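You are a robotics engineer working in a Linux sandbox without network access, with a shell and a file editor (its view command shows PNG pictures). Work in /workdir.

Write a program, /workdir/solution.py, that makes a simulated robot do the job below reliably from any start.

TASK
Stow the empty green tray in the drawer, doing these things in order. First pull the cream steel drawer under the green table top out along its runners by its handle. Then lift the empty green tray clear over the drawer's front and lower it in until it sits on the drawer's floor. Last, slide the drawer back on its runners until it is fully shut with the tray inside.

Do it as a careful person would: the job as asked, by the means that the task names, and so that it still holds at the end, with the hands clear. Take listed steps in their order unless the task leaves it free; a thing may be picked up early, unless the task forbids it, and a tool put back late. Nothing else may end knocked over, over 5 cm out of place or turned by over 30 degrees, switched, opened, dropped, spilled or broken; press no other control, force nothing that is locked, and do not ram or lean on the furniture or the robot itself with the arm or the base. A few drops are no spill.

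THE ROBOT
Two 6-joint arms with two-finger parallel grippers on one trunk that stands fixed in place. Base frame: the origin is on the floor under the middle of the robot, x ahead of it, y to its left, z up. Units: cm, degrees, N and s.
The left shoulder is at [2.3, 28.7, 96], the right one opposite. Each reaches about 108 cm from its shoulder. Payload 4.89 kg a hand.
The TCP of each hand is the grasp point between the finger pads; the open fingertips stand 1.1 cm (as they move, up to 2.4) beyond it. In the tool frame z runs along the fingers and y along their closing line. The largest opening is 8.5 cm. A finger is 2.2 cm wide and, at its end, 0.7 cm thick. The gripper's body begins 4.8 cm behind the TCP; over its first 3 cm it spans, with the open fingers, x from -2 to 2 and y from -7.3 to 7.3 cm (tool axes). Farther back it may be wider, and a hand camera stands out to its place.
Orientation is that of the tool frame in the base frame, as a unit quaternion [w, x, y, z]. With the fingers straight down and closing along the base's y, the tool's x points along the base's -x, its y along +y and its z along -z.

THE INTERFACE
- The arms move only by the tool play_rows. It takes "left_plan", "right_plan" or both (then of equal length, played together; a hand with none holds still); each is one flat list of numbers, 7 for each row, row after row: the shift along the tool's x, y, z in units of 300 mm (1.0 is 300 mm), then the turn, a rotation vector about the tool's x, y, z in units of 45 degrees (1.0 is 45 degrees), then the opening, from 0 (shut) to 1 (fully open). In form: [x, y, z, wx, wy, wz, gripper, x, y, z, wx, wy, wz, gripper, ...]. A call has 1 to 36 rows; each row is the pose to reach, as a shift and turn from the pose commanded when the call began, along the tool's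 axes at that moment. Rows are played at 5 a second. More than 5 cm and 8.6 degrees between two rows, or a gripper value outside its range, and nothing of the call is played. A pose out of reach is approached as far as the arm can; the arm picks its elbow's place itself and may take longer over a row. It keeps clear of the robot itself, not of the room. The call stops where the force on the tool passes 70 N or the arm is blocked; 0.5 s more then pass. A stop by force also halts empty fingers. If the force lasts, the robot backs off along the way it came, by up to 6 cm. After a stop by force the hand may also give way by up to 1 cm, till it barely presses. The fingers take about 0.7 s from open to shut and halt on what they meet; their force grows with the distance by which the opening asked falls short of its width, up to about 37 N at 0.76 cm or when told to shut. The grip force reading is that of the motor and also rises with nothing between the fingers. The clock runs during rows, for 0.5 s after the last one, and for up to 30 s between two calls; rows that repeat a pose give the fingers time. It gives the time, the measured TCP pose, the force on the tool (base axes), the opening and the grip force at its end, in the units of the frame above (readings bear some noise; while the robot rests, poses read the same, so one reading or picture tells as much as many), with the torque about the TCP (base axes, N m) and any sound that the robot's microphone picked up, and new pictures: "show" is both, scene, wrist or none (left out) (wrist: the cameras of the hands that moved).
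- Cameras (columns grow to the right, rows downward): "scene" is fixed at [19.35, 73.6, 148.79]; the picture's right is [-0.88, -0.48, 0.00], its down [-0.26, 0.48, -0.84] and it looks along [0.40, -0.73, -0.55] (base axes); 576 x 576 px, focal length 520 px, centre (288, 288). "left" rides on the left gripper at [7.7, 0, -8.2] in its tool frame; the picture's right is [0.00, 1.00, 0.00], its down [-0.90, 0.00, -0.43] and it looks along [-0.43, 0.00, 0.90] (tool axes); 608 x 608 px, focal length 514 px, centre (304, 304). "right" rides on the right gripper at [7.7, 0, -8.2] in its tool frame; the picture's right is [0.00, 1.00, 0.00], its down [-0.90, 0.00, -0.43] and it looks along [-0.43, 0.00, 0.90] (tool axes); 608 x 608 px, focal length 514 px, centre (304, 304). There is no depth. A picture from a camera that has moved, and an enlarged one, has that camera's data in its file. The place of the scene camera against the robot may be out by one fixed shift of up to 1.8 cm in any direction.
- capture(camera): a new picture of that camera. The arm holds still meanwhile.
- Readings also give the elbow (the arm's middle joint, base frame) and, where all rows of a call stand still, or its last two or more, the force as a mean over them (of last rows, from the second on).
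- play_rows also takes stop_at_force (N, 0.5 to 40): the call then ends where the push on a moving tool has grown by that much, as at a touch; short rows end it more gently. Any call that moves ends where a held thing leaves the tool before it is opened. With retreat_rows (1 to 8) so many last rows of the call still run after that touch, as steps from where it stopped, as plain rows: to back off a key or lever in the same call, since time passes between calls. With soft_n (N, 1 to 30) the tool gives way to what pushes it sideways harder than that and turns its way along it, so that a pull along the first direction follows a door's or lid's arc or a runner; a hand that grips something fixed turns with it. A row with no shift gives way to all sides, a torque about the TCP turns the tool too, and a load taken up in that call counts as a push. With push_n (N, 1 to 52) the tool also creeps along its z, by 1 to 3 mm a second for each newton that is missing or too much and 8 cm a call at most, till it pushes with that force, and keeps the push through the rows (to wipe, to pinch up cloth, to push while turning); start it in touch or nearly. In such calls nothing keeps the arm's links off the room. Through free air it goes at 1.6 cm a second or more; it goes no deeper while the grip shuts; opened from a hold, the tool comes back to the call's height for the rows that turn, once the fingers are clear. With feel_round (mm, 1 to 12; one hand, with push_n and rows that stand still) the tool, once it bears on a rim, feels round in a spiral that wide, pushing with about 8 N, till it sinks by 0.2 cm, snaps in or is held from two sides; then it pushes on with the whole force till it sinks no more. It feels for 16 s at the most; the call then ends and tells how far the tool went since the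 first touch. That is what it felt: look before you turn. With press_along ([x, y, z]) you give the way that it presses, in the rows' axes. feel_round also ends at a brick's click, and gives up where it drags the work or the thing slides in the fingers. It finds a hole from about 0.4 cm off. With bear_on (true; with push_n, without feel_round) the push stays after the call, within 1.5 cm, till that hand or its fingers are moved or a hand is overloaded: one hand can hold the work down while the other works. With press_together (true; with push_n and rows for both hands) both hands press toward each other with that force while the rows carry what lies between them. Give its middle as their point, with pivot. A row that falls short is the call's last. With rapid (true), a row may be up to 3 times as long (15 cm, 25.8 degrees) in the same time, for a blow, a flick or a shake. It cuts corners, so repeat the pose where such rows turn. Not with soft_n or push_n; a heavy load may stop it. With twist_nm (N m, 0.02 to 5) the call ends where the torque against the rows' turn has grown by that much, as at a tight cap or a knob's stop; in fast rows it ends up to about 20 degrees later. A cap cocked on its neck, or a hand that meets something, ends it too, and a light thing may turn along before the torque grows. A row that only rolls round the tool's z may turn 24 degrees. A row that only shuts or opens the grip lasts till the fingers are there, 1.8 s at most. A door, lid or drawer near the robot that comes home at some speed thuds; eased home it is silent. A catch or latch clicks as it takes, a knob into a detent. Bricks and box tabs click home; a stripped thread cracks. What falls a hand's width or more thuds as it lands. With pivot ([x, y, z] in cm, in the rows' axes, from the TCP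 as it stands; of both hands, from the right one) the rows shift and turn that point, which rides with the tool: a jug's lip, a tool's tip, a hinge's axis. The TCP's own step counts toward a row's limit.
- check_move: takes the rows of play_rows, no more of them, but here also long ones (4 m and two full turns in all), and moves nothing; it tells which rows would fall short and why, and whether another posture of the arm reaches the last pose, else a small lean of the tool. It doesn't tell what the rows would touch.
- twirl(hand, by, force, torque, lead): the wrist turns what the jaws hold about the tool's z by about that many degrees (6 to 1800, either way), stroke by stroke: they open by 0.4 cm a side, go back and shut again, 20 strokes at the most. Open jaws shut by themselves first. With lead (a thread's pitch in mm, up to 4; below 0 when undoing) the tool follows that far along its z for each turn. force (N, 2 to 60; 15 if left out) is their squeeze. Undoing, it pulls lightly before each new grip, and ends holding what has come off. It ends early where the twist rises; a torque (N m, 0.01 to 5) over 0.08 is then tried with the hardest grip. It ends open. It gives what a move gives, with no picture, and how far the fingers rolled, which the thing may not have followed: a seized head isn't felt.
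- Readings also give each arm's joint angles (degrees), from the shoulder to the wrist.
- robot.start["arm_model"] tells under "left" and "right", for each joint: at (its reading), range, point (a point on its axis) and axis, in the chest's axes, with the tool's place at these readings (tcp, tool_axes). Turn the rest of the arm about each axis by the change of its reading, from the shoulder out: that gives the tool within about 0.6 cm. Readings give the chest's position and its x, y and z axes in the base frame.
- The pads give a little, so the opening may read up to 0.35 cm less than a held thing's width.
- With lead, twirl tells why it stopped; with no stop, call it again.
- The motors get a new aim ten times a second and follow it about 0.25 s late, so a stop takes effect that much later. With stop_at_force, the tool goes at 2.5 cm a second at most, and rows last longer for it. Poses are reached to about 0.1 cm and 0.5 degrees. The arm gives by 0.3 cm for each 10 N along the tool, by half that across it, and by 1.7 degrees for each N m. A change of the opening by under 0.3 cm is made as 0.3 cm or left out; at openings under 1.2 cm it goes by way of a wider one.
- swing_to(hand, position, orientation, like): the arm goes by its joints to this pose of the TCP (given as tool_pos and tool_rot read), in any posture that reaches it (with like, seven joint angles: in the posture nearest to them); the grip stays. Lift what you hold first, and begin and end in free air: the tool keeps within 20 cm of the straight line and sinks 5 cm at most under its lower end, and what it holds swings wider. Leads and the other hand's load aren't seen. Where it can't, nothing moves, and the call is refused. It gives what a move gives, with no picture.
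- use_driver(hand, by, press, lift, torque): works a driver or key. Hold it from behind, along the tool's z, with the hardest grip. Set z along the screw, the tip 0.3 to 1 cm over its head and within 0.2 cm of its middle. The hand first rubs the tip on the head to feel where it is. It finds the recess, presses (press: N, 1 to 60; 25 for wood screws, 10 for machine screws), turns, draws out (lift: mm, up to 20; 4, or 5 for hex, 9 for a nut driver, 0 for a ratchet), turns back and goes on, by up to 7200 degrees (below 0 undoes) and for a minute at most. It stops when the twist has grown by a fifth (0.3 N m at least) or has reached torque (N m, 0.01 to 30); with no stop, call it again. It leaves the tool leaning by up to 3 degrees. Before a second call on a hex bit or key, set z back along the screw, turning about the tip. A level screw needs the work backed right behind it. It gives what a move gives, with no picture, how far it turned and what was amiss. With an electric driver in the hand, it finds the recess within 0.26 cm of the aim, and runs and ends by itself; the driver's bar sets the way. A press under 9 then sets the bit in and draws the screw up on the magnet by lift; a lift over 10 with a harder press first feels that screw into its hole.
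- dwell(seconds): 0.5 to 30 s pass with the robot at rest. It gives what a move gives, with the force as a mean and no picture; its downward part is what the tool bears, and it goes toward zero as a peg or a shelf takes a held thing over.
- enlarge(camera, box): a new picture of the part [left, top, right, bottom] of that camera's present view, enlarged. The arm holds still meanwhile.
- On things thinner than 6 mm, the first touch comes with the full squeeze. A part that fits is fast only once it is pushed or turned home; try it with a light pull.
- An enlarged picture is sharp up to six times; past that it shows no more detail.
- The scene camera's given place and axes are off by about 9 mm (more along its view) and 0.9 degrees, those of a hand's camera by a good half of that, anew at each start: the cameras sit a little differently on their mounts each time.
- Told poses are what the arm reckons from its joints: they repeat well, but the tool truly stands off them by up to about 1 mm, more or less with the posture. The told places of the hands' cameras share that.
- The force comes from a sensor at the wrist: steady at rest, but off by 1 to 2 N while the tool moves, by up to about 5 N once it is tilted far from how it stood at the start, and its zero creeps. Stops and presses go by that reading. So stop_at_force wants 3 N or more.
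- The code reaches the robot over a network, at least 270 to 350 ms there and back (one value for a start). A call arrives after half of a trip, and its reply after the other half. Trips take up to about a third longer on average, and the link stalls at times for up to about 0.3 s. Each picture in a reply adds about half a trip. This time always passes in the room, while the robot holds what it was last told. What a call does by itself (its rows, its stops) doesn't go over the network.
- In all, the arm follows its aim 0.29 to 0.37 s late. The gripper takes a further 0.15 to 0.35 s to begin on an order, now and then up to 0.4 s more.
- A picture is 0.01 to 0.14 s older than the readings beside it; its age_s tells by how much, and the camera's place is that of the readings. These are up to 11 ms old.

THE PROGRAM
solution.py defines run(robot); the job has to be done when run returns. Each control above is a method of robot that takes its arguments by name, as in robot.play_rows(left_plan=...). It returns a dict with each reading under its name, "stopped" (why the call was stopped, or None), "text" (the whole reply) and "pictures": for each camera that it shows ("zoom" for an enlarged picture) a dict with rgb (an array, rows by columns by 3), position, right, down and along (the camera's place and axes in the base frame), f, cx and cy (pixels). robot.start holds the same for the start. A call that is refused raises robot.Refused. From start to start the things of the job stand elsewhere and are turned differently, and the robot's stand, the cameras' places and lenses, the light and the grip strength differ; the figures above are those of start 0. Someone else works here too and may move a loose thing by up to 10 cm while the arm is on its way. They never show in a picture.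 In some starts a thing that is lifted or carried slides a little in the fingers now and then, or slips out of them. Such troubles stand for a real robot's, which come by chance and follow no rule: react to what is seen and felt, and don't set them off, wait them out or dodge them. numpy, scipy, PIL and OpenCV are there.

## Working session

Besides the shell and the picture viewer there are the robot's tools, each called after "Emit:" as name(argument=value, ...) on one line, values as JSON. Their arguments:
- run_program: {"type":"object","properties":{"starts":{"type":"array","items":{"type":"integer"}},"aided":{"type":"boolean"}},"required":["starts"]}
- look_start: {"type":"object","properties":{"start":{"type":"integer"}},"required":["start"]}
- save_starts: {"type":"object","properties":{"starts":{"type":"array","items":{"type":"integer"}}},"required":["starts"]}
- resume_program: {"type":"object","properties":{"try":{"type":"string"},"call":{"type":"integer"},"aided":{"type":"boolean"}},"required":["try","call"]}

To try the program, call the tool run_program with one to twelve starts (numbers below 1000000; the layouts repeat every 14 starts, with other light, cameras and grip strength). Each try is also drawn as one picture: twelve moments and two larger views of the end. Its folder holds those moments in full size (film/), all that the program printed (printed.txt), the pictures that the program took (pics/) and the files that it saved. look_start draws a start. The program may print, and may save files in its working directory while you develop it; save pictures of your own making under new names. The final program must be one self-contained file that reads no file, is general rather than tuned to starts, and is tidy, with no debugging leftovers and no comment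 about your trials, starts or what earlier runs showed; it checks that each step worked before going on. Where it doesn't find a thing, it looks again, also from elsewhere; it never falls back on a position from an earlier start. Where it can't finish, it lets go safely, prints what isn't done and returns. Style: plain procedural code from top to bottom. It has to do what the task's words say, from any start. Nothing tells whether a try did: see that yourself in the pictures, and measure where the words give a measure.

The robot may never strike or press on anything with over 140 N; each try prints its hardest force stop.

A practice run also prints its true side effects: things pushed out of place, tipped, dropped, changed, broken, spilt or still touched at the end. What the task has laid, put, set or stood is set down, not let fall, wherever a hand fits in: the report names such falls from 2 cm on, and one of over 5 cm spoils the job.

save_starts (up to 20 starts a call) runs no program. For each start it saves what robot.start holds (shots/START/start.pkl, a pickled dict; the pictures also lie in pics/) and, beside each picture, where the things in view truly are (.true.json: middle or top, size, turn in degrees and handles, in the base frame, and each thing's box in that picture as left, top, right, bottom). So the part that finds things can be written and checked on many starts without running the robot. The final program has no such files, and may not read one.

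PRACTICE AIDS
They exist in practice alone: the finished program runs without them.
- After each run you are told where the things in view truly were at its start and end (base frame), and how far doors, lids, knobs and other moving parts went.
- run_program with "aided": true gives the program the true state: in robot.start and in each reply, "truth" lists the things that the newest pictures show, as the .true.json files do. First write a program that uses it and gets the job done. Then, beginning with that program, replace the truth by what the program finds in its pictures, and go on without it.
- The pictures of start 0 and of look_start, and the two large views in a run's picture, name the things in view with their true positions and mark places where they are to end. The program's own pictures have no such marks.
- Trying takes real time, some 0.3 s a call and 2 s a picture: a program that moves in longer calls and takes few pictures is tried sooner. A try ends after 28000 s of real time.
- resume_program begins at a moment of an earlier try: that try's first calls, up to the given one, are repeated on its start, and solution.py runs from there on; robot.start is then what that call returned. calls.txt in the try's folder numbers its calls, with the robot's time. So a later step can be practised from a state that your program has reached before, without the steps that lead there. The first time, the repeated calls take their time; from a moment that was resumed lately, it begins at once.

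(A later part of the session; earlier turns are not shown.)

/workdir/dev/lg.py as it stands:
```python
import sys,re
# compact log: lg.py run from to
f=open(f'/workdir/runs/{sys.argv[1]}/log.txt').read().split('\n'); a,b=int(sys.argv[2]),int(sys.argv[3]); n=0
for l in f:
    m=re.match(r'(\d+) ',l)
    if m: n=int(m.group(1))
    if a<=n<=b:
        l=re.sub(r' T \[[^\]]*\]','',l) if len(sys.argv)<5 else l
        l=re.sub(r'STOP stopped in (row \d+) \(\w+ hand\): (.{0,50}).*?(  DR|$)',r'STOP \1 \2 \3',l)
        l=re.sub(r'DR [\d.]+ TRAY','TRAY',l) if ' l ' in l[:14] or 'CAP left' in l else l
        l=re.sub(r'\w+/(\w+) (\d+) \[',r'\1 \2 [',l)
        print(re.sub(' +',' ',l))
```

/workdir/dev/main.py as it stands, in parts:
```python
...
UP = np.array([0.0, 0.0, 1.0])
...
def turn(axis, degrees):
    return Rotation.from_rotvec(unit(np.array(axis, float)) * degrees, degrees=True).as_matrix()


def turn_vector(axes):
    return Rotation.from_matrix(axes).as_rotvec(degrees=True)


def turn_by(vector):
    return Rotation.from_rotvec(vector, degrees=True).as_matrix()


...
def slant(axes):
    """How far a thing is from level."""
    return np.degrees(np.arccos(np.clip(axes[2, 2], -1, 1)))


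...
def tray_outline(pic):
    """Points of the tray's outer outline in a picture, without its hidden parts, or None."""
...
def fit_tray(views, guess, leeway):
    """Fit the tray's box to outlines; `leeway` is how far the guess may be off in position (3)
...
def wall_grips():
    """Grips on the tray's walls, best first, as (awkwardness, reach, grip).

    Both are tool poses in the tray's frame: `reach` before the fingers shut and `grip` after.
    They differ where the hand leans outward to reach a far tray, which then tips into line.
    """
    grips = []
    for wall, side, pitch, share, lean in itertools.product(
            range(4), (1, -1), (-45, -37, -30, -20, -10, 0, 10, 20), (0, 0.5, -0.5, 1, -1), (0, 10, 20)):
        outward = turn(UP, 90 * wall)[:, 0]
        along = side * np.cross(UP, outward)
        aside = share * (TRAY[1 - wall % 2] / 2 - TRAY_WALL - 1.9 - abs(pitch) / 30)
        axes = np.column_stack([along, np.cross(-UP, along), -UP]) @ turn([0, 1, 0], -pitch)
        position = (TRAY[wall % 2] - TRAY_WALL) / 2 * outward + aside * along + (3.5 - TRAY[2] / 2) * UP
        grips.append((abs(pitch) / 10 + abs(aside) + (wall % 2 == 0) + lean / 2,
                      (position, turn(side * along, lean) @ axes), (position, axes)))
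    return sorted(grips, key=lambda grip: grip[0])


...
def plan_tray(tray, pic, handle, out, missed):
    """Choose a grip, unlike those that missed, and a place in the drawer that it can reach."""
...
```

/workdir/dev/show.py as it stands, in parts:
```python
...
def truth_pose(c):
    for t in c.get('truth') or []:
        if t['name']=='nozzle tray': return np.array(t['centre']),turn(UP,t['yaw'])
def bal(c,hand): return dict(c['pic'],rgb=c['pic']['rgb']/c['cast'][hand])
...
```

View /tmp/sheet.png

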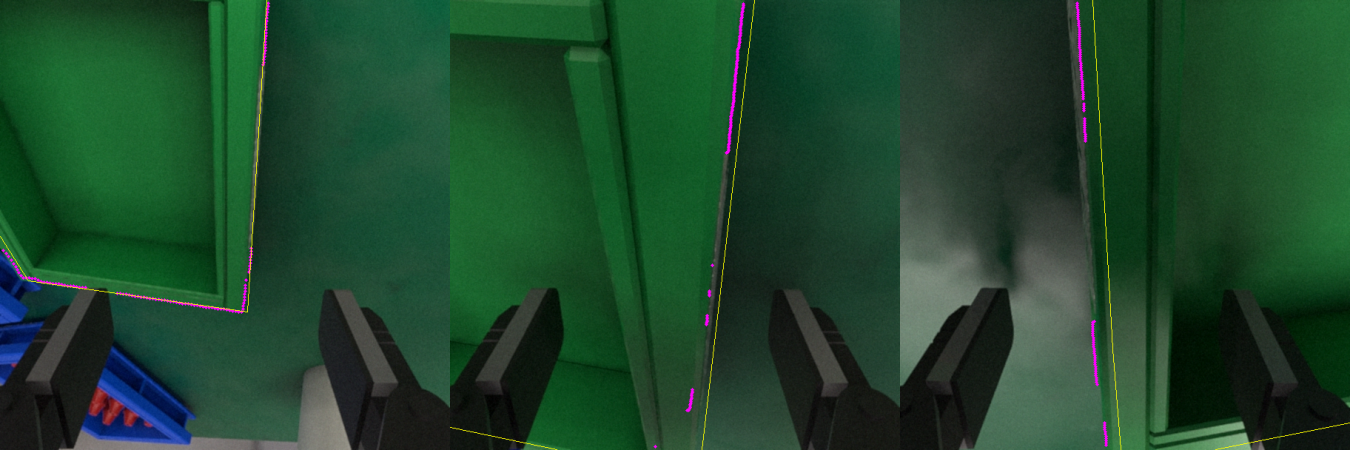

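```bash
cd /workdir/dev; cat > t9.py <<'E'
import pickle,sys,re,glob,numpy as np
from main import *
from show import *
# all tray_still_there captures
rows=[]
for r in sorted(glob.glob('/workdir/runs/0[01]*_*')):
    try: L=open(r+'/log.txt').read().split('\n')
    except: continue
    prev=None
    for i,l in enumerate(L):
        m=re.match(r'(\d+) CAP left tray_still_there',l)
        if not m: continue
        n=int(m.group(1))
        res=L[i+1]
        mm=re.search(r'tray_still_there <\[(.*?)\] \[(.*?)\]>',res)
        if prev is not None and n-prev[0]==3:
            c=pickle.load(open(f'{r}/c{n:03d}.pkl','rb'))
            if 'cast' not in c: prev=None; continue
            pic=bal(c,'left'); pts=tray_outline(pic); T=truth_pose(c)
            tray=prev[1]
            moved=np.linalg.norm((T[0]-tray[0])[:2]) if T else -1
            if pts is None: print(r[-14:],n,'no outline',f'moved {moved:.1f}')
            else:
                seen, share = fit_tray([(pic, pts)], tray, np.array([2, 2, 0.2, 0, 0, 5]))
                turned = turn_vector(seen[1] @ tray[1].T)[2]
                print(r[-14:],n,len(pts),f'share {share:.2f} shift {np.linalg.norm(seen[0]-tray[0]):.1f} turn {turned:.1f} moved {moved:.1f}')
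        prev=(n,(np.array(mm.group(1).split(),float),turn_by(np.array(mm.group(2).split(),float)))) if mm else None
E
python t9.py
```

```text
ns/009_start14 30 120 share 0.99 shift 0.1 turn 0.3 moved 1.0
ns/009_start22 30 117 share 0.99 shift 0.0 turn 0.1 moved 0.2
ns/009_start23 30 138 share 0.99 shift 0.1 turn -0.0 moved 0.6
ns/009_start24 30 115 share 0.99 shift 0.1 turn 0.0 moved 0.9
ns/009_start26 30 124 share 0.98 shift 0.0 turn 0.2 moved 0.4
ns/009_start26 43 127 share 0.90 shift 0.0 turn -0.0 moved 0.1
ns/009_start27 30 150 share 0.96 shift 0.0 turn 0.1 moved 0.6
ns/009_start29 30 146 share 0.95 shift 0.3 turn 2.9 moved 0.1
ns/009_start29 48 140 share 0.98 shift 1.9 turn -0.2 moved 0.2
uns/009_start3 30 119 share 0.99 shift 0.1 turn -0.0 moved 0.5
ns/010_start14 30 120 share 0.99 shift 0.1 turn 0.2 moved 0.9
ns/010_start14 46 120 share 0.99 shift 0.1 turn 0.2 moved 0.9
ns/010_start15 30 135 share 0.90 shift 0.0 turn -0.6 moved 1.1
ns/010_start15 46 130 share 1.00 shift 0.0 turn 0.4 moved 0.8
ns/010_start16 30 114 share 0.65 shift 6.8 turn 8.0 moved 10.0
ns/010_start16 45 146 share 0.97 shift 0.2 turn 0.0 moved 0.1
ns/010_start17 30 99 share 0.11 shift 15.0 turn -6.8 moved 7.9
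ns/010_start17 43 129 share 0.97 shift 0.1 turn -0.1 moved 0.5
ns/010_start17 60 147 share 0.96 shift 0.0 turn 0.3 moved 0.5
ns/010_start18 30 141 share 0.98 shift 0.1 turn 0.1 moved 0.9
ns/010_start19 30 120 share 0.99 shift 0.1 turn -0.1 moved 1.2
ns/010_start20 30 148 share 0.98 shift 0.0 turn 0.1 moved 0.3
ns/010_start21 30 128 share 1.00 shift 0.0 turn -0.0 moved 0.2
ns/010_start21 47 129 share 0.98 shift 0.1 turn 0.5 moved 0.3
ns/010_start22 30 117 share 0.99 shift 0.1 turn 0.1 moved 0.3
ns/010_start23 41 131 share 0.98 shift 0.0 turn -0.0 moved 0.6
ns/010_start23 55 129 share 0.98 shift 0.1 turn 0.1 moved 0.7
ns/010_start23 74 129 share 0.98 shift 0.0 turn 0.4 moved 0.6
ns/010_start23 92 114 share 0.99 shift 0.1 turn -0.2 moved 0.1
ns/010_start25 30 140 share 0.94 shift 0.1 turn 0.0 moved 0.4
ns/010_start26 30 103 share 0.98 shift 0.0 turn 0.2 moved 0.3
ns/010_start26 44 104 share 0.98 shift 0.0 turn 0.2 moved 0.3
ns/010_start26 62 100 share 0.80 shift 0.5 turn -0.6 moved 0.5
s/011_start100 30 120 share 0.95 shift 0.1 turn 0.3 moved 0.7
s/011_start101 30 133 share 0.85 shift 5.2 turn 88.3 moved 6.3
s/011_start101 43 129 share 0.96 shift 0.2 turn -0.2 moved 0.9
s/011_start102 44 147 share 0.98 shift 0.1 turn -0.2 moved 0.3
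s/011_start103 30 144 share 0.99 shift 0.1 turn -0.2 moved 0.2
s/011_start103 49 141 share 0.98 shift 0.1 turn 0.0 moved 0.2
s/011_start104 30 147 share 0.98 shift 0.0 turn 0.0 moved 0.4
s/011_start105 32 123 share 1.00 shift 0.1 turn 0.0 moved 0.6
s/011_start106 30 121 share 0.98 shift 0.1 turn 0.1 moved 0.9
s/011_start107 30 131 share 0.99 shift 0.0 turn -0.0 moved 0.5
s/011_start108 30 120 share 0.99 shift 0.0 turn -0.0 moved 0.2
s/011_start109 30 145 share 0.98 shift 0.1 turn -0.1 moved 0.3
s/011_start110 30 no outline moved 9.1
s/011_start110 44 131 share 0.88 shift 3.3 turn -1.1 moved 0.2
s/011_start110 56 100 share 0.88 shift 0.0 turn 0.1 moved 0.4
s/011_start111 30 145 share 0.95 shift 0.0 turn -0.1 moved 0.5
```

```bash
cd /workdir/dev; cat t_mc.py; cat > t10.py <<'E'
import pickle,sys,re,glob,numpy as np
import main
from main import *
from show import *
for r in sorted(glob.glob('/workdir/runs/011_*')):
    L=open(r+'/log.txt').read().split('\n')
    for i,l in enumerate(L):
        m=re.match(r'(\d+) CAP right seen_grip',l)
        if not m: continue
        n=int(m.group(1)); c=pickle.load(open(f'{r}/c{n:03d}.pkl','rb'))
        pic=bal(c,'right'); pts=tray_outline(pic); T=truth_pose(c)
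        if T is None or pts is None: print(r[-8:],n,'none'); continue
        out=[]
        for off in ((0,0),(4,0),(-4,0),(7,0),(-7,0),(0,5),(0,-5)):
            g=(T[0]+T[1]@np.array([*off,0.]),T[1])
            seen,share=fit_tray([(pic,pts)],g,np.array([3,3,3,15,15,15]))
            e=seen[0]-T[0]
            out.append(f'{np.linalg.norm(e[:2]):.1f}/{e[2]:.1f}/{np.linalg.norm(turn_vector(seen[1]@T[1].T)):.0f}/{share:.2f}')
        print(r[-3:],n,*out)
E
python t10.py
```

```text
import pickle,time,json,sys,numpy as np
from main import *
import main
np.set_printoptions(precision=1,suppress=True)
main.crowding=lambda *a:0.0
main.greens=main.fingers=lambda p:np.zeros((20,20),bool)
rng=np.random.default_rng(0)
def cross(tray,g,p,H):
    way=way_to(tray,p,H,34.6); m=invert(g)[0]
    L=[line('left',compose(a,g),compose(b,g),4.5,m) for a,b in zip(way,way[1:])]
    P=np.array([locate(q,m)-H[0] for l in L for q in l]); i=np.argmax(P[:,0]<4.5)
    return np.interp(4.5,P[[i,i-1],0],P[[i,i-1],1]),[len(l) for l in L],P[:len(L[0]),0].min()
for s in range(14):
    T={}
    for c in ('scene','left','right'):
        for t in json.load(open(f'../shots/{s}/pics/000_{c}.true.json'))['things']: T.setdefault(t['name'],t)
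    h,c,y=np.array(T['moulding table tool drawer']['handles'][0]),np.array(T['nozzle tray']['centre']),T['nozzle tray']['yaw']
    H=(h,np.eye(3)); tray=(c,turn(UP,y))
    r,g,p=plan_tray(tray,{},H,34.6,[]); cy,n,mx=cross(tray,g,p,H)
    fails=0;t=time.time();C=[]
    for k in range(12):
        a=k*np.pi/6; tr=(c+10*np.array([np.cos(a),np.sin(a),0]),turn(UP,y))
        try: rr,gg,pp=plan_tray(tr,{},H,34.6,[]); C.append(cross(tr,gg,pp,H)[0])
        except RuntimeError: fails+=1; print('   fail',tr[0])
    print(s,'grip',g[0],round(slant(-g[1])),round(slant(-r[1])),p[0]-h,'cross',round(cy,1),n,round(mx,1),'moved: fails',fails,'cross max',round(max(C),1),round((time.time()-t)/12,2))
100 35 1.2/-1.4/2/0.98 1.2/-1.4/2/0.98 1.2/-1.4/2/0.98 1.2/-1.4/2/0.98 1.2/-1.4/2/0.98 1.2/-1.4/2/0.98 1.3/-1.4/2/0.98
101 48 0.3/-0.9/2/0.96 0.3/-0.9/2/0.96 0.3/-0.9/2/0.96 0.3/-0.9/2/0.96 0.3/-0.9/2/0.96 0.3/-0.9/2/0.96 0.2/-0.9/2/0.96
102 49 0.5/-0.4/3/0.96 0.5/-0.3/3/0.96 0.6/-0.4/3/0.96 0.5/-0.3/3/0.96 0.6/-0.4/3/0.96 0.4/-0.3/3/0.96 0.6/-0.5/3/0.96
103 35 0.6/-0.1/2/0.96 0.6/-0.2/2/0.96 0.5/-0.1/2/0.96 0.6/-0.2/2/0.96 0.5/-0.0/2/0.96 0.5/-0.1/2/0.96 0.6/-0.1/2/0.96
103 53 0.6/0.1/2/0.99 0.6/-0.0/1/0.99 0.6/0.2/2/0.99 0.6/-0.1/1/0.99 0.6/0.3/2/0.99 0.6/0.1/2/0.99 0.6/0.1/2/0.99
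104 35 1.8/-0.3/5/0.96 1.8/-0.4/5/0.96 1.8/-0.2/6/0.96 1.8/-0.4/4/0.96 1.7/-0.1/7/0.96 1.9/-0.4/4/0.96 1.7/-0.1/7/0.96
105 37 0.4/-0.6/2/0.97 0.4/-0.5/2/0.97 0.5/-0.6/2/0.97 0.3/-0.5/2/0.97 0.5/-0.7/2/0.97 0.4/-0.6/2/0.97 0.4/-0.6/2/0.97
106 35 0.8/-1.1/3/0.98 0.8/-1.1/3/0.98 0.7/-1.0/3/0.98 0.9/-1.2/3/0.98 0.7/-1.0/3/0.98 0.7/0.3/8/0.98 0.8/-1.1/3/0.98
107 35 1.3/-0.2/4/0.97 1.3/-0.3/4/0.97 1.2/-0.1/5/0.97 1.3/-0.4/3/0.97 1.2/-0.1/6/0.97 1.3/-0.4/4/0.97 1.1/-0.1/6/0.97
108 35 0.4/0.6/1/0.98 0.4/0.7/1/0.98 0.4/0.6/1/0.98 0.4/0.7/1/0.98 0.4/0.6/1/0.98 0.4/0.6/1/0.98 0.4/0.7/1/0.98
109 35 0.3/0.8/6/0.96 0.5/0.2/1/0.95 0.2/0.9/6/0.96 0.5/0.2/1/0.95 0.2/1.0/7/0.96 0.4/0.6/4/0.95 0.2/1.0/7/0.96
110 61 0.6/0.4/19/0.94 0.7/0.5/19/0.94 0.4/0.3/19/0.94 0.8/0.6/19/0.94 0.3/0.2/19/0.94 0.6/0.4/19/0.94 0.6/0.5/19/0.94
111 35 1.3/-0.9/2/0.97 1.3/-1.0/2/0.97 1.2/-0.9/2/0.97 1.4/-1.0/2/0.97 1.2/-0.8/3/0.97 1.3/-0.9/2/0.97 1.3/-0.9/2/0.97
```

```bash
cd /workdir; python - <<'E'
import json,glob,numpy as np
for s in range(14):
    d={}
    for f in glob.glob(f'shots/{s}/pics/*.true.json'):
        j=json.load(open(f))
        L=j if isinstance(j,list) else j.get('things',j)
        for t in L: d[t['name']]=t
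    if s==0: print({k:{a:b for a,b in v.items() if a in('size',)} for k,v in d.items()})
    print(s,{k[:10]:(v.get('centre') or v.get('top')) for k,v in d.items() if (v.get('centre') or v.get('top'))})
E
```

```text
{'moulding table tool drawer': {}, 'nozzle tray': {'size': [20.0, 16.0, 4.5]}, 'scrap housing': {'size': [11.4, 4.4, 3.1]}, 'scrap tray': {'size': [34.0, 22.0, 6.0]}}
0 {'moulding t': [90.5, -21.0, 64.9], 'nozzle tra': [92.1, 22.8, 82.2], 'scrap hous': [96.0, -13.1, 82.2], 'scrap tray': [92.0, -20.0, 83.0]}
1 {'moulding t': [90.5, -21.0, 64.9], 'nozzle tra': [87.4, 22.8, 82.2], 'scrap hous': [88.0, -27.1, 82.2], 'scrap tray': [92.0, -20.0, 83.0]}
2 {'moulding t': [100.5, -21.0, 64.9], 'nozzle tra': [102.9, 22.2, 82.2]}
3 {'moulding t': [100.5, -26.0, 64.9], 'nozzle tra': [103.5, 14.4, 82.2]}
4 {'moulding t': [95.5, -26.0, 64.9], 'nozzle tra': [96.2, 15.0, 82.2]}
5 {'moulding t': [95.5, -16.0, 64.9], 'nozzle tra': [96.1, 25.0, 82.2]}
6 {'moulding t': [100.5, -21.0, 64.9], 'nozzle tra': [97.9, 17.8, 82.2]}
7 {'moulding t': [95.5, -21.0, 64.9], 'nozzle tra': [94.2, 15.9, 82.2], 'scrap hous': [93.0, -27.1, 82.2]}
8 {'moulding t': [95.5, -26.0, 64.9], 'nozzle tra': [98.1, 17.8, 82.2], 'scrap hous': [93.0, -32.1, 82.2]}
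9 {'moulding t': [100.5, -21.0, 64.9], 'nozzle tra': [100.3, 16.6, 82.2]}
10 {'moulding t': [100.5, -26.0, 64.9], 'nozzle tra': [97.6, 16.8, 82.2], 'scrap hous': [98.0, -32.1, 82.2]}
11 {'moulding t': [90.5, -26.0, 64.9], 'nozzle tra': [87.9, 11.7, 82.2]}
12 {'moulding t': [95.5, -21.0, 64.9], 'nozzle tra': [98.3, 19.4, 82.2], 'scrap hous': [93.0, -27.1, 82.2]}
13 {'moulding t': [95.5, -26.0, 64.9], 'nozzle tra': [96.3, 15.3, 82.2]}
```

```bash
cd /workdir; python dev/lg.py 011_start110 50 72; cd dev; time python t_mc.py
```

```text
50 CAP left look_down TRAY [104.6, 13.1, 82.2] y-115.0 t0
 -> tray_from_views (<[104.42 12.6 82.26] [ 0. 0. 64.4]>, 0.94)
 -> plan_tray (<[-6.25 7.08 1.25] [170. -0. -0.]>, <[-6.25 7.08 1.25] [180. -0. 0.]>, <[ 62.64 -19.66 63.76] [ 0. 0. 90.]>)
51 117s l take_tray 19 [93.9, 10.57, 93.47] F [-0.5, -0.1, 0.3] w 6.53 0.0 
52 118s l take_tray 1 [93.82, 10.55, 93.47] F [-0.4, -0.1, -0.1] w 6.53 0.0 
53 CAP left tray_still_there TRAY [104.6, 13.1, 82.2] y-115.0 t0
 -> tray_still_there <[104.19 13.09 82.26] [ 0. 0. 63.5]>
54 121s l take_tray 3 [94.58, 10.88, 89.53] F [-0.7, -0.5, 0.1] w 6.53 0.0 
55 125s l take_tray 16 [95.06, 10.69, 83.54] F [-0.7, -0.5, 0.3] w 6.53 0.1 
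56 CAP left tray_still_there TRAY [104.6, 13.1, 82.2] y-115.0 t0
 -> tray_still_there <[104.18 13.09 82.26] [ 0. 0. 63.6]>
57 129s l set_fingers 7 [95.04, 10.72, 83.42] F [-1.1, -0.2, -0.1] w 1.66 38.7 TRAY [104.3, 13.1, 83.4] y-116.0 t10
 -> take_tray True
58 131s l carry 6 [94.28, 10.82, 91.76] F [-0.1, 0.2, -2.5] w 1.66 38.9 TRAY [103.8, 12.8, 89.7] y-119.0 t18
59 133s l <genexpr>/carry 6 [86.21, 3.83, 93.01] F [0.4, -0.2, -2.3] w 1.66 38.8 TRAY [93.4, 9.8, 89.8] y-90.0 t14
60 136s l <genexpr>/carry 10 [55.54, -25.78, 93.21] F [0.4, -0.5, -2.4] w 1.66 38.8 TRAY [62.8, -20.0, 89.5] y-90.0 t17
61 CAP right seen_grip DR 34.7 TRAY [62.7, -20.0, 89.6] y-90.0 t17
 -> seen_grip <[-5.93 7.31 1.25] [177.4 -0.4 29.7]>
62 139s l carry 3 [54.72, -22.56, 93.03] F [1.3, -1.2, -2.1] w 1.66 38.7 TRAY [61.9, -15.8, 91.5] y-90.0 t2
63 142s l carry 10 [54.69, -22.44, 70.49] F [0.7, -0.8, -1.8] w 1.66 38.9 TRAY [61.9, -15.8, 68.9] y-90.0 t2
64 147s l carry 26 [54.82, -22.54, 65.57] F [1.6, -0.7, 0.2] w 1.66 39.6 STOP row 20 the force on the tool changed by as much as was as TRAY [62.0, -15.8, 64.0] y-90.0 t2
 -> set_down True
65 150s l set_fingers 7 [54.74, -22.47, 65.57] F [1.0, -0.8, -0.1] w 4.51 0.0 TRAY [61.9, -15.8, 63.7] y-90.0 t0
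66 152s l leave_tray 6 [54.79, -23.25, 70.48] F [0.8, -0.7, -0.3] w 4.51 0.1 
67 154s l leave_tray 7 [54.74, -23.3, 91.72] F [1.5, -0.8, -0.3] w 4.51 0.0 
68 158s l look_down 12 [60.11, -6.95, 95.09] F [-0.4, -0.2, -0.3] w 8.51 0.0 
69 CAP left look_down TRAY [61.9, -15.8, 63.7] y-90.0 t0
70 160s l look_down 4 [51.49, -16.23, 95.06] F [0.9, -0.1, -0.2] w 8.51 0.0 
71 CAP left look_down TRAY [61.9, -15.8, 63.7] y-90.0 t0
 -> tray_from_views (<[ 61.75 -16.1 63.83] [ 0. 0. 89.4]>, 0.98)
72 165s l _run_code 15 [55.16, 32.06, 111.99] F [-0.5, -0.1, -0.4] w 8.51 0.1 
0 grip [0.  7.1 1.2] 0 0 [-9.3  0.  -3.2] cross 14.1 [5, 10] 21.0 moved: fails 0 cross max 14.8 0.22
1 grip [-0.  -7.1  1.2] 0 0 [-9.3  0.  -3.2] cross 14.1 [3, 10] 20.3 moved: fails 0 cross max 14.1 0.22
   fail [111.6  17.2  82.2]
2 grip [-0.  -7.1  1.2] 10 10 [-10.3  -1.7  -3.2] cross 13.7 [10, 11] 18.5 moved: fails 1 cross max 37.8 0.24
3 grip [0.  7.1 1.2] 20 20 [-9.8 -1.3 -3.2] cross 13.7 [6, 10] 21.0 moved: fails 0 cross max 14.1 0.22
4 grip [-0.  -7.1  1.2] 0 0 [-9.3  0.  -3.2] cross 14.1 [5, 10] 21.0 moved: fails 0 cross max 14.1 0.18
5 grip [0.  7.1 1.2] 0 0 [-9.3  0.  -3.2] cross 14.1 [9, 10] 21.0 moved: fails 0 cross max 14.1 0.31
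6 grip [-9.1  0.   1.2] 0 0 [-9.3  0.  -3.2] cross 14.1 [2, 10] 20.5 moved: fails 0 cross max 14.1 0.18
7 grip [-0.  -7.1  1.2] 0 0 [-9.3  0.  -3.2] cross 14.1 [11, 10] 21.0 moved: fails 0 cross max 14.1 0.26
8 grip [0.  7.1 1.2] 0 0 [-9.3  0.  -3.2] cross 14.1 [7, 10] 21.0 moved: fails 0 cross max 15.1 0.23
9 grip [-9.1  0.   1.2] 0 0 [-9.3  0.  -3.2] cross 14.1 [6, 10] 20.5 moved: fails 0 cross max 14.1 0.19
10 grip [-0.  -7.1  1.2] 0 0 [-9.3  0.  -3.2] cross 14.1 [4, 23] 16.9 moved: fails 0 cross max 14.1 0.24
11 grip [0.  7.1 1.2] 0 0 [-9.3  0.  -3.2] cross 14.1 [6, 10] 20.5 moved: fails 0 cross max 14.1 0.18
12 grip [-0.  -7.1  1.2] 0 0 [-9.3  0.  -3.2] cross 14.1 [5, 10] 21.0 moved: fails 0 cross max 15.1 0.21
13 grip [0.  7.1 1.2] 0 0 [-9.3  0.  -3.2] cross 14.1 [3, 10] 21.0 moved: fails 0 cross max 14.1 0.13
real	0m39.005s
user	0m39.126s
sys	0m0.048s
```

```bash
cd /workdir/dev; cat > t11.py <<'E'
import pickle,time,json,sys,numpy as np,re
src=open('main.py').read().replace('(0, 10, 20)):',sys.argv[1]+'):')
exec(src)
np.set_printoptions(precision=1,suppress=True)
crowding=lambda *a:0.0
greens=fingers=lambda p:np.zeros((20,20),bool)
for s in (2,3,9):
    T={}
    for c in ('scene','left','right'):
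        for t in json.load(open(f'../shots/{s}/pics/000_{c}.true.json'))['things']: T.setdefault(t['name'],t)
    h,c,y=np.array(T['moulding table tool drawer']['handles'][0]),np.array(T['nozzle tray']['centre']),T['nozzle tray']['yaw']
    H=(h,np.eye(3)); print(s,c,y)
    for a in range(-75,90,15):
        o=[]
        for rad in (8,9,10):
            tr=(c+rad*turn(UP,a)[:,0],turn(UP,y))
            try:
                r,g,p=plan_tray(tr,{},H,34.6,[]); o.append(f"{g[0][:2]} p{slant(-g[1]):.0f} l{np.linalg.norm(turn_vector(r[1]@g[1].T)):.0f}")
            except RuntimeError: o.append('FAIL')
        print('  ',a,*o,sep=' | ')
E
python t11.py "(0, 10, 20)"
```

```text
2 [102.9  22.2  82.2] -118.0
   | -75 | [-0.  -7.1] p10 l10 | [-0.  -7.1] p20 l10 | [-0.  -7.1] p0 l20
   | -60 | [-0.  -7.1] p0 l20 | [-0.  -7.1] p0 l20 | [-0.  -7.1] p10 l20
   | -45 | [-0.  -7.1] p0 l20 | [-0.  -7.1] p20 l20 | [ 5.9 -7.1] p10 l20
   | -30 | [-0.  -7.1] p20 l20 | [ 2.8 -7.1] p20 l20 | FAIL
   | -15 | [-0.  -7.1] p20 l20 | [ 5.9 -7.1] p10 l20 | FAIL
   | 0 | [-0.  -7.1] p20 l20 | [ 2.8 -7.1] p20 l20 | [ 9.1 -3.2] p30 l20
   | 15 | [-0.  -7.1] p10 l20 | [-0.  -7.1] p20 l20 | [ 2.8 -7.1] p20 l20
   | 30 | [-0.  -7.1] p0 l20 | [-0.  -7.1] p10 l20 | [-0.  -7.1] p20 l20
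   | 45 | [-0.  -7.1] p20 l10 | [-0.  -7.1] p30 l10 | [-0.  -7.1] p30 l10
   | 60 | [ 2.6 -7.1] p30 l0 | [ 2.6 -7.1] p30 l0 | [ 2.6 -7.1] p30 l0
   | 75 | [-0.  -7.1] p20 l0 | [-0.  -7.1] p20 l0 | [-0.  -7.1] p20 l0
3 [103.5  14.4  82.2] 38.0
   | -75 | [0.  7.1] p30 l10 | [-2.6  7.1] p30 l10 | [-2.6  7.1] p30 l10
   | -60 | [-2.6  7.1] p30 l10 | [0.  7.1] p30 l20 | [-2.8  7.1] p20 l20
   | -45 | [0.  7.1] p30 l20 | [-2.6  7.1] p30 l20 | [-5.6  7.1] p20 l20
   | -30 | [-2.6  7.1] p30 l20 | [-5.6  7.1] p20 l20 | [-5.2  7.1] p30 l20
   | -15 | [-2.6  7.1] p30 l20 | [-5.6  7.1] p20 l20 | [-5.2  7.1] p30 l20
   | 0 | [-5.2  7.1] p30 l10 | [-2.6  7.1] p30 l20 | [-5.2  7.1] p30 l20
   | 15 | [0.  7.1] p30 l20 | [-5.2  7.1] p30 l10 | [-2.6  7.1] p30 l20
   | 30 | [-2.6  7.1] p30 l10 | [-2.6  7.1] p30 l10 | [0.  7.1] p30 l20
   | 45 | [0.  7.1] p30 l10 | [0.  7.1] p30 l10 | [-5.2  7.1] p30 l0
   | 60 | [0.  7.1] p30 l0 | [0.  7.1] p30 l0 | [-2.6  7.1] p30 l0
   | 75 | [0.  7.1] p20 l0 | [0.  7.1] p20 l0 | [0.  7.1] p20 l0
9 [100.3  16.6  82.2] -37.0
   | -75 | [-0.  -7.1] p30 l0 | [-0.  -7.1] p30 l0 | [-0.  -7.1] p30 l0
   | -60 | [-0.  -7.1] p30 l0 | [-0.  -7.1] p37 l0 | [-0.  -7.1] p37 l0
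   | -45 | [-0.  -7.1] p37 l0 | [-0.  -7.1] p37 l0 | [-0.  -7.1] p45 l0
   | -30 | [-0.  -7.1] p37 l0 | [-0.  -7.1] p45 l0 | [-0.  -7.1] p45 l0
   | -15 | [-0.  -7.1] p37 l0 | [-0.  -7.1] p45 l0 | [-0.  -7.1] p45 l0
   | 0 | [-0.  -7.1] p37 l0 | [-0.  -7.1] p45 l0 | [-0.  -7.1] p45 l0
   | 15 | [-0.  -7.1] p37 l0 | [-0.  -7.1] p37 l0 | [-0.  -7.1] p45 l0
   | 30 | [-0.  -7.1] p30 l0 | [-0.  -7.1] p30 l0 | [-0.  -7.1] p37 l0
   | 45 | [-0.  -7.1] p30 l0 | [-0.  -7.1] p30 l0 | [-0.  -7.1] p30 l0
   | 60 | [-0.  -7.1] p20 l0 | [-0.  -7.1] p20 l0 | [-0.  -7.1] p20 l0
   | 75 | [-9.1  0. ] p0 l0 | [-9.1  0. ] p0 l0 | [-9.1  0. ] p0 l0
```

```bash
cd /workdir/dev; python t11.py "(0, 10, 20, 26)" | sed -n 1,9p; cat drop.py | head -50
```

```text
2 [102.9  22.2  82.2] -118.0
   | -75 | [-0.  -7.1] p10 l10 | [-0.  -7.1] p20 l10 | [-0.  -7.1] p0 l20
   | -60 | [-0.  -7.1] p0 l20 | [-0.  -7.1] p0 l20 | [-0.  -7.1] p10 l20
   | -45 | [-0.  -7.1] p0 l20 | [-0.  -7.1] p20 l20 | [-0.  -7.1] p0 l26
   | -30 | [-0.  -7.1] p20 l20 | [-0.  -7.1] p0 l26 | [-0.  -7.1] p10 l26
   | -15 | [-0.  -7.1] p20 l20 | [-0.  -7.1] p10 l26 | [ 3.  -7.1] p10 l26
   | 0 | [-0.  -7.1] p20 l20 | [-0.  -7.1] p10 l26 | [-0.  -7.1] p20 l26
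   | 15 | [-0.  -7.1] p10 l20 | [-0.  -7.1] p20 l20 | [-0.  -7.1] p10 l26
   | 30 | [-0.  -7.1] p0 l20 | [-0.  -7.1] p10 l20 | [-0.  -7.1] p20 l20

# ======== drop experiment ========
_play=play; _drops=[0]
def play(robot,hand,poses,opening,**o):
    if hand=='left' and opening==0 and _drops[0]<1 and np.linalg.norm((poses[-1][0]-poses[0][0])[:2])>30:
        _drops[0]+=1
        f=DROP_LO+(DROP_HI-DROP_LO)*((abs(now['left_joint angles'][0])*7.31+now['left_tool_pos'][0]*3.7)%1)
        k=max(2,int(round(f*len(poses)))); origin=invert(hand_pose(hand)); plan=[]
        for i,pose in enumerate(poses[:k+2]):
            sh,ax=compose(origin,pose); plan+=[*(sh/30),*(turn_vector(ax)/45),0 if i<k-1 else 2.4/8.5]
        now.update(robot.play_rows(left_plan=[float(v) for v in plan]))
        _play(robot,hand,[hand_pose(hand)]*7,0)
        _l('DROP %.2f'%f,robot.tr)
        now['stopped']='drop'; return False
    return _play(robot,hand,poses,opening,**o)
DROP_LO,DROP_HI=0.25,0.7
```

```bash
cd /workdir/dev; sed -i 's/(0, 0.5, -0.5, 1, -1), (0, 10, 20)):/(0, 0.5, -0.5, 1, -1), (0, 10, 20, 26)):/' main.py; grep -n "20, 26" main.py
cat > lean.py <<'E'

# ======== lean experiment ========
_wg=wall_grips; _k=[0]
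def wall_grips():
    _k[0]+=1
    G=_wg()
    return [g for g in G if np.linalg.norm(turn_vector(g[1][1]@g[2][1].T))>25] if _k[0]<=1 else G
E
cat main.py lean.py wrap.py > ../solution.py
```

```text
638:            range(4), (1, -1), (-45, -37, -30, -20, -10, 0, 10, 20), (0, 0.5, -0.5, 1, -1), (0, 10, 20, 26)):
```

Emit:
run_program(starts=[114,115,128], aided=true)

```text
start 114: the program ran to its end; ended at 312 s after 141 calls; force stops 0; side effects: none; picture: runs/012_start114/film.png
truly, at the start (base frame, cm): moulding table tool drawer middle [100.5, -21.0, 64.9], slid to 0.0 (shut 0.0, open 36.0); nozzle tray middle [102.9, 22.2, 82.2], turned -118.0 degrees
truly, at the end (base frame, cm): moulding table tool drawer middle [100.5, -21.0, 64.9], slid to 0.0 (shut 0.0, open 36.0); nozzle tray middle [102.4, -21.7, 63.7], turned -90.0 degrees; scrap housing middle [98.0, -13.1, 82.2], turned -90.0 degrees; scrap housing middle [98.0, -27.1, 82.2], turned -90.0 degrees; scrap tray middle [102.0, -20.0, 83.0], turned -90.0 degrees; scrap housing middle [106.0, -13.1, 82.2], turned -90.0 degrees; scrap housing middle [106.0, -27.1, 82.2], turned -90.0 degrees
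truly, parts that move: moulding table tool drawer slides from 0 (shut) to 360 (open) mm: 0 at the start, 0 to 345.1 on the way, 0 at the end
Done: the tray is in the drawer and the drawer is shut.

start 115: the program ran to its end; ended at 188 s after 71 calls; force stops 0; side effects: none; picture: runs/012_start115/film.png
truly, at the start (base frame, cm): moulding table tool drawer middle [100.5, -26.0, 64.9], slid to 0.0 (shut 0.0, open 36.0); nozzle tray middle [103.5, 14.4, 82.2], turned 38.0 degrees
truly, at the end (base frame, cm): moulding table tool drawer middle [100.5, -26.0, 64.9], slid to 0.0 (shut 0.0, open 36.0); nozzle tray middle [102.9, -27.3, 63.7], turned 0.0 degrees; scrap housing middle [98.0, -18.1, 82.2], turned -90.0 degrees; scrap housing middle [98.0, -32.1, 82.2], turned -90.0 degrees; scrap tray middle [102.0, -25.0, 83.0], turned -90.0 degrees; scrap housing middle [106.0, -18.1, 82.2], turned -90.0 degrees; scrap housing middle [106.0, -32.1, 82.2], turned -90.0 degrees
truly, parts that move: moulding table tool drawer slides from 0 (shut) to 360 (open) mm: 0 at the start, 0 to 343.9 on the way, 0 at the end
Done: the tray is in the drawer and the drawer is shut.

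start 128: the program ran to its end; ended at 159 s after 57 calls; force stops 0; side effects: none; picture: runs/012_start128/film.png
truly, at the start (base frame, cm): moulding table tool drawer middle [100.5, -21.0, 64.9], slid to 0.0 (shut 0.0, open 36.0); nozzle tray middle [102.9, 22.2, 82.2], turned -118.0 degrees
truly, at the end (base frame, cm): moulding table tool drawer middle [100.5, -21.0, 64.9], slid to 0.0 (shut 0.0, open 36.0); nozzle tray middle [102.8, -20.4, 63.7], turned -90.0 degrees; scrap housing middle [98.0, -13.1, 82.2], turned -90.0 degrees; scrap housing middle [98.0, -27.1, 82.2], turned -90.0 degrees; scrap tray middle [102.0, -20.0, 83.0], turned -90.0 degrees; scrap housing middle [106.0, -13.1, 82.2], turned -90.0 degrees; scrap housing middle [106.0, -27.1, 82.2], turned -90.0 degrees
truly, parts that move: moulding table tool drawer slides from 0 (shut) to 360 (open) mm: 0 at the start, 0 to 347.9 on the way, 0 at the end
Done: the tray is in the drawer and the drawer is shut.
```

```bash
cd /workdir; python dev/sm.py 012; python dev/lg.py 012_start128 23 40 | cut -c1-200
```

```text
114 Fmax 12 felt 34.62; out 34.40; share 0.52; share 0.49; share 0.51; share 0.51; share 0.51; share 0.5; share 0.79; moved?; take_tray-; share 0.67; 73:touch stow_tray/take_tray; moved?; take_tray-; share 0.58; share 0.38; share 0.36; share 0.31; share 0.48; share 0.67; 113:touch stow_tray/take_tray; out 34.40 | ok
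115 Fmax 17 felt 34.55; out 33.90; share 0.88; moved?; take_tray-; out 33.90 | ok
128 Fmax 13 felt 34.80; out 34.90; 29:touch stow_tray/take_tray; out 34.90 | ok
23 61s l look_down 5 [87.73, 17.44, 107.69] F [-0.5, 0.0, -0.9] w 8.51 0.1 
24 CAP left look_down TRAY [102.9, 22.2, 82.2] y-118.0 t0
 -> tray_from_views (<[102.84 22.38 81.31] [ 0. 0. 62.7]>, 0.96)
 -> plan_tray (<[0. 7.08 1.25] [ -0. -175.4 40.5]>, <[0. 7.08 1.25] [ 0. 180. 0.]>, <[ 67.93 -20.8 63.94] [ 0. 0. 90.]>)
25 66s l take_tray 17 [94.55, 26.6, 93.49] F [-0.3, 0.7, 0.2] w 6.51 0.1 
26 68s l take_tray 1 [94.57, 26.64, 93.43] F [-0.1, 0.5, 0.3] w 6.51 0.1 
27 CAP left tray_still_there TRAY [102.9, 22.2, 82.2] y-118.0 t0
 -> tray_still_there <[102.7 21.98 81.55] [ 0. 0. 62.7]>
28 70s l take_tray 4 [95.23, 25.84, 88.62] F [-0.2, 0.7, 0.3] w 6.51 0.0 
29 74s l take_tray 15 [96.31, 25.25, 83.22] F [0.0, 0.8, 1.5] w 6.51 0.2 STOP row 15 the force on the tool changed by as much as was as 
30 CAP left tray_still_there TRAY [102.9, 22.2, 82.2] y-118.0 t0
 -> tray_still_there <[102. 19.68 81.52] [ 0. 0. 58.]>
31 77s l set_fingers 7 [96.32, 25.26, 83.16] F [0.2, 1.2, 0.3] w 1.66 27.1 TRAY [102.6, 22.4, 85.3] y-117.0 t25
 -> take_tray True
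32 79s l carry 5 [96.23, 25.33, 90.04] F [0.2, 0.5, -2.0] w 1.66 26.8 TRAY [102.6, 22.5, 92.2] y-117.0 t25
33 82s l <genexpr>/carry 9 [89.09, 10.6, 93.06] F [0.5, 0.3, -2.3] w 1.66 27.0 TRAY [96.2, 10.9, 92.0] y-90.0 t0
34 85s l <genexpr>/carry 10 [60.96, -20.87, 93.21] F [0.2, -0.1, -2.8] w 1.66 27.3 TRAY [68.1, -20.6, 92.1] y-90.0 t0
35 CAP right seen_grip DR 34.79 TRAY [68.1, -20.5, 92.2] y-90.0 t0
 -> seen_grip None
36 89s l carry 10 [60.84, -20.79, 70.76] F [0.0, 0.2, -1.9] w 1.66 26.5 TRAY [68.0, -20.5, 69.7] y-90.0 t0
37 94s l carry 26 [60.92, -20.81, 64.78] F [0.1, 0.7, -0.4] w 1.66 26.7 STOP row 24 the force on the tool changed by as much as was as TRAY [68.1, -20.5, 63.8] y-90.0 t0
 -> set_down True
38 97s l set_fingers 7 [60.79, -20.75, 64.78] F [0.1, 0.0, -0.3] w 4.55 0.0 TRAY [68.0, -20.4, 63.7] y-90.0 t0
39 99s l leave_tray 5 [60.78, -20.74, 69.73] F [0.2, 0.2, -0.6] w 4.55 0.0 
40 101s l leave_tray 7 [60.81, -20.77, 91.93] F [0.2, 0.4, -1.3] w 4.55 0.1 
```

```bash
cd /workdir; grep -n "CAP left\|->" runs/012_start114/log.txt | cut -c1-170 | sed -n 5,60p
```

```text
25:   -> see_drawer_out 34.40
27:22 CAP left look_down  DR 34.51 TRAY [102.9, 22.2, 82.2] y-118.0 t0
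29:24 CAP left look_down  DR 34.51 TRAY [102.9, 22.2, 82.2] y-118.0 t0
30:   -> tray_from_views (<[105.28  21.44  79.81] [ 0.   0.  64.7]>, 0.52)
32:26 CAP left look_down  DR 34.51 TRAY [102.9, 22.2, 82.2] y-118.0 t0
34:28 CAP left look_down  DR 34.51 TRAY [102.9, 22.2, 82.2] y-118.0 t0
35:   -> tray_from_views (<[105.25  21.36  80.  ] [ 0.   0.  64.6]>, 0.49)
37:30 CAP left look_down  DR 34.51 TRAY [102.9, 22.2, 82.2] y-118.0 t0
39:32 CAP left look_down  DR 34.51 TRAY [102.9, 22.2, 82.2] y-118.0 t0
40:   -> tray_from_views (<[105.3   21.44  79.93] [ 0.   0.  64.3]>, 0.51)
42:34 CAP left look_down  DR 34.51 TRAY [102.9, 22.2, 82.2] y-118.0 t0
44:36 CAP left look_down  DR 34.51 TRAY [102.9, 22.2, 82.2] y-118.0 t0
46:38 CAP left look_down  DR 34.51 TRAY [102.9, 22.2, 82.2] y-118.0 t0
48:40 CAP left look_down  DR 34.51 TRAY [102.9, 22.2, 82.2] y-118.0 t0
50:42 CAP left look_down  DR 34.51 TRAY [102.9, 22.2, 82.2] y-118.0 t0
51:   -> tray_from_views (<[105.04  21.41  80.32] [ 0.   0.  65.6]>, 0.51)
53:44 CAP left look_down  DR 34.51 TRAY [102.9, 22.2, 82.2] y-118.0 t0
55:46 CAP left look_down  DR 34.51 TRAY [102.9, 22.2, 82.2] y-118.0 t0
56:   -> tray_from_views (<[105.08  21.46  80.24] [ 0.   0.  64.9]>, 0.51)
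58:48 CAP left look_down  DR 34.51 TRAY [102.9, 22.2, 82.2] y-118.0 t0
60:50 CAP left look_down  DR 34.51 TRAY [102.9, 22.2, 82.2] y-118.0 t0
62:52 CAP left look_down  DR 34.51 TRAY [102.9, 22.2, 82.2] y-118.0 t0
63:   -> tray_from_views (<[105.35  21.42  79.72] [ 0.   0.  64.7]>, 0.50)
65:54 CAP left look_down  DR 34.51 TRAY [102.9, 22.2, 82.2] y-118.0 t0
67:56 CAP left look_down  DR 34.51 TRAY [102.9, 22.2, 82.2] y-118.0 t0
68:   -> tray_from_views (<[104.84  21.54  81.38] [11.8  7.5 61.9]>, 0.79)
69:   -> plan_tray (<[0.   7.08 1.25] [  -0.  -175.4   40.5]>, <[0.   7.08 1.25] [  0. 180.   0.]>, <[ 68.36 -21.28  63.57] [ 0.  0. 90.]>)
72:59 CAP left tray_still_there  DR 34.51 TRAY [102.9, 22.2, 82.2] y-118.0 t0
73:   -> tray_still_there <[103.69  22.64  82.48] [11.8  7.4 61.6]>
76:62 CAP left tray_still_there  DR 34.51 TRAY [111.4, 22.9, 82.2] y-118.0 t0
77:   -> tray_still_there None
78:   -> take_tray False
82:66 CAP left look_down  DR 34.51 TRAY [111.4, 22.9, 82.2] y-118.0 t0
84:68 CAP left look_down  DR 34.51 TRAY [111.4, 22.9, 82.2] y-118.0 t0
85:   -> tray_from_views (<[112.94  22.57  80.69] [ 0.   0.  63.9]>, 0.67)
86:   -> plan_tray (<[0.   7.08 1.25] [ -6.4 156.3 -36.1]>, <[0.   7.08 1.25] [  0. 160.  -0.]>, <[ 67.88 -22.58  63.57] [ 0.  0. -0.]>)
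89:71 CAP left tray_still_there  DR 34.51 TRAY [111.4, 22.9, 82.2] y-118.0 t0
90:   -> tray_still_there <[113.11  23.75  81.18] [ 0.  0. 62.]>
93:74 CAP left tray_still_there  DR 34.51 TRAY [111.4, 22.9, 82.2] y-118.0 t0
94:   -> tray_still_there None
95:   -> take_tray False
99:78 CAP left look_down  DR 34.51 TRAY [111.4, 22.9, 82.2] y-118.0 t0
101:80 CAP left look_down  DR 34.51 TRAY [111.4, 22.9, 82.2] y-118.0 t0
102:   -> tray_from_views (<[113.81  22.14  80.37] [ 0.   0.  64.5]>, 0.58)
104:82 CAP left look_down  DR 34.51 TRAY [111.4, 22.9, 82.2] y-118.0 t0
106:84 CAP left look_down  DR 34.51 TRAY [111.4, 22.9, 82.2] y-118.0 t0
107:   -> tray_from_views (<[115.04  22.03  79.89] [ 0.   0.  67.4]>, 0.38)
109:86 CAP left look_down  DR 34.51 TRAY [111.4, 22.9, 82.2] y-118.0 t0
111:88 CAP left look_down  DR 34.51 TRAY [111.4, 22.9, 82.2] y-118.0 t0
112:   -> tray_from_views (<[115.7   21.96  79.62] [ 0.  0. 67.]>, 0.36)
114:90 CAP left look_down  DR 34.51 TRAY [111.4, 22.9, 82.2] y-118.0 t0
116:92 CAP left look_down  DR 34.51 TRAY [111.4, 22.9, 82.2] y-118.0 t0
118:94 CAP left look_down  DR 34.51 TRAY [111.4, 22.9, 82.2] y-118.0 t0
119:   -> tray_from_views (<[114.91  21.78  80.28] [ 0.   0.  65.5]>, 0.31)
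121:96 CAP left look_down  DR 34.51 TRAY [111.4, 22.9, 82.2] y-118.0 t0
123:98 CAP left look_down  DR 34.51 TRAY [111.4, 22.9, 82.2] y-118.0 t0
```

```bash
cd /workdir/dev; python show.py 012_start114:22:l 012_start114:24:l 012_start114:59:l 012_start114:82:l 012_start114:84:l 012_start114:74:l; python -c "
import pickle; print(pickle.load(open('../runs/012_start114/c022.pkl','rb'))['cast'])"
```

```text
{'left': array([0.9295251 , 1.        , 1.01851852]), 'right': array([1.02180458, 1.        , 0.99887976])}
```

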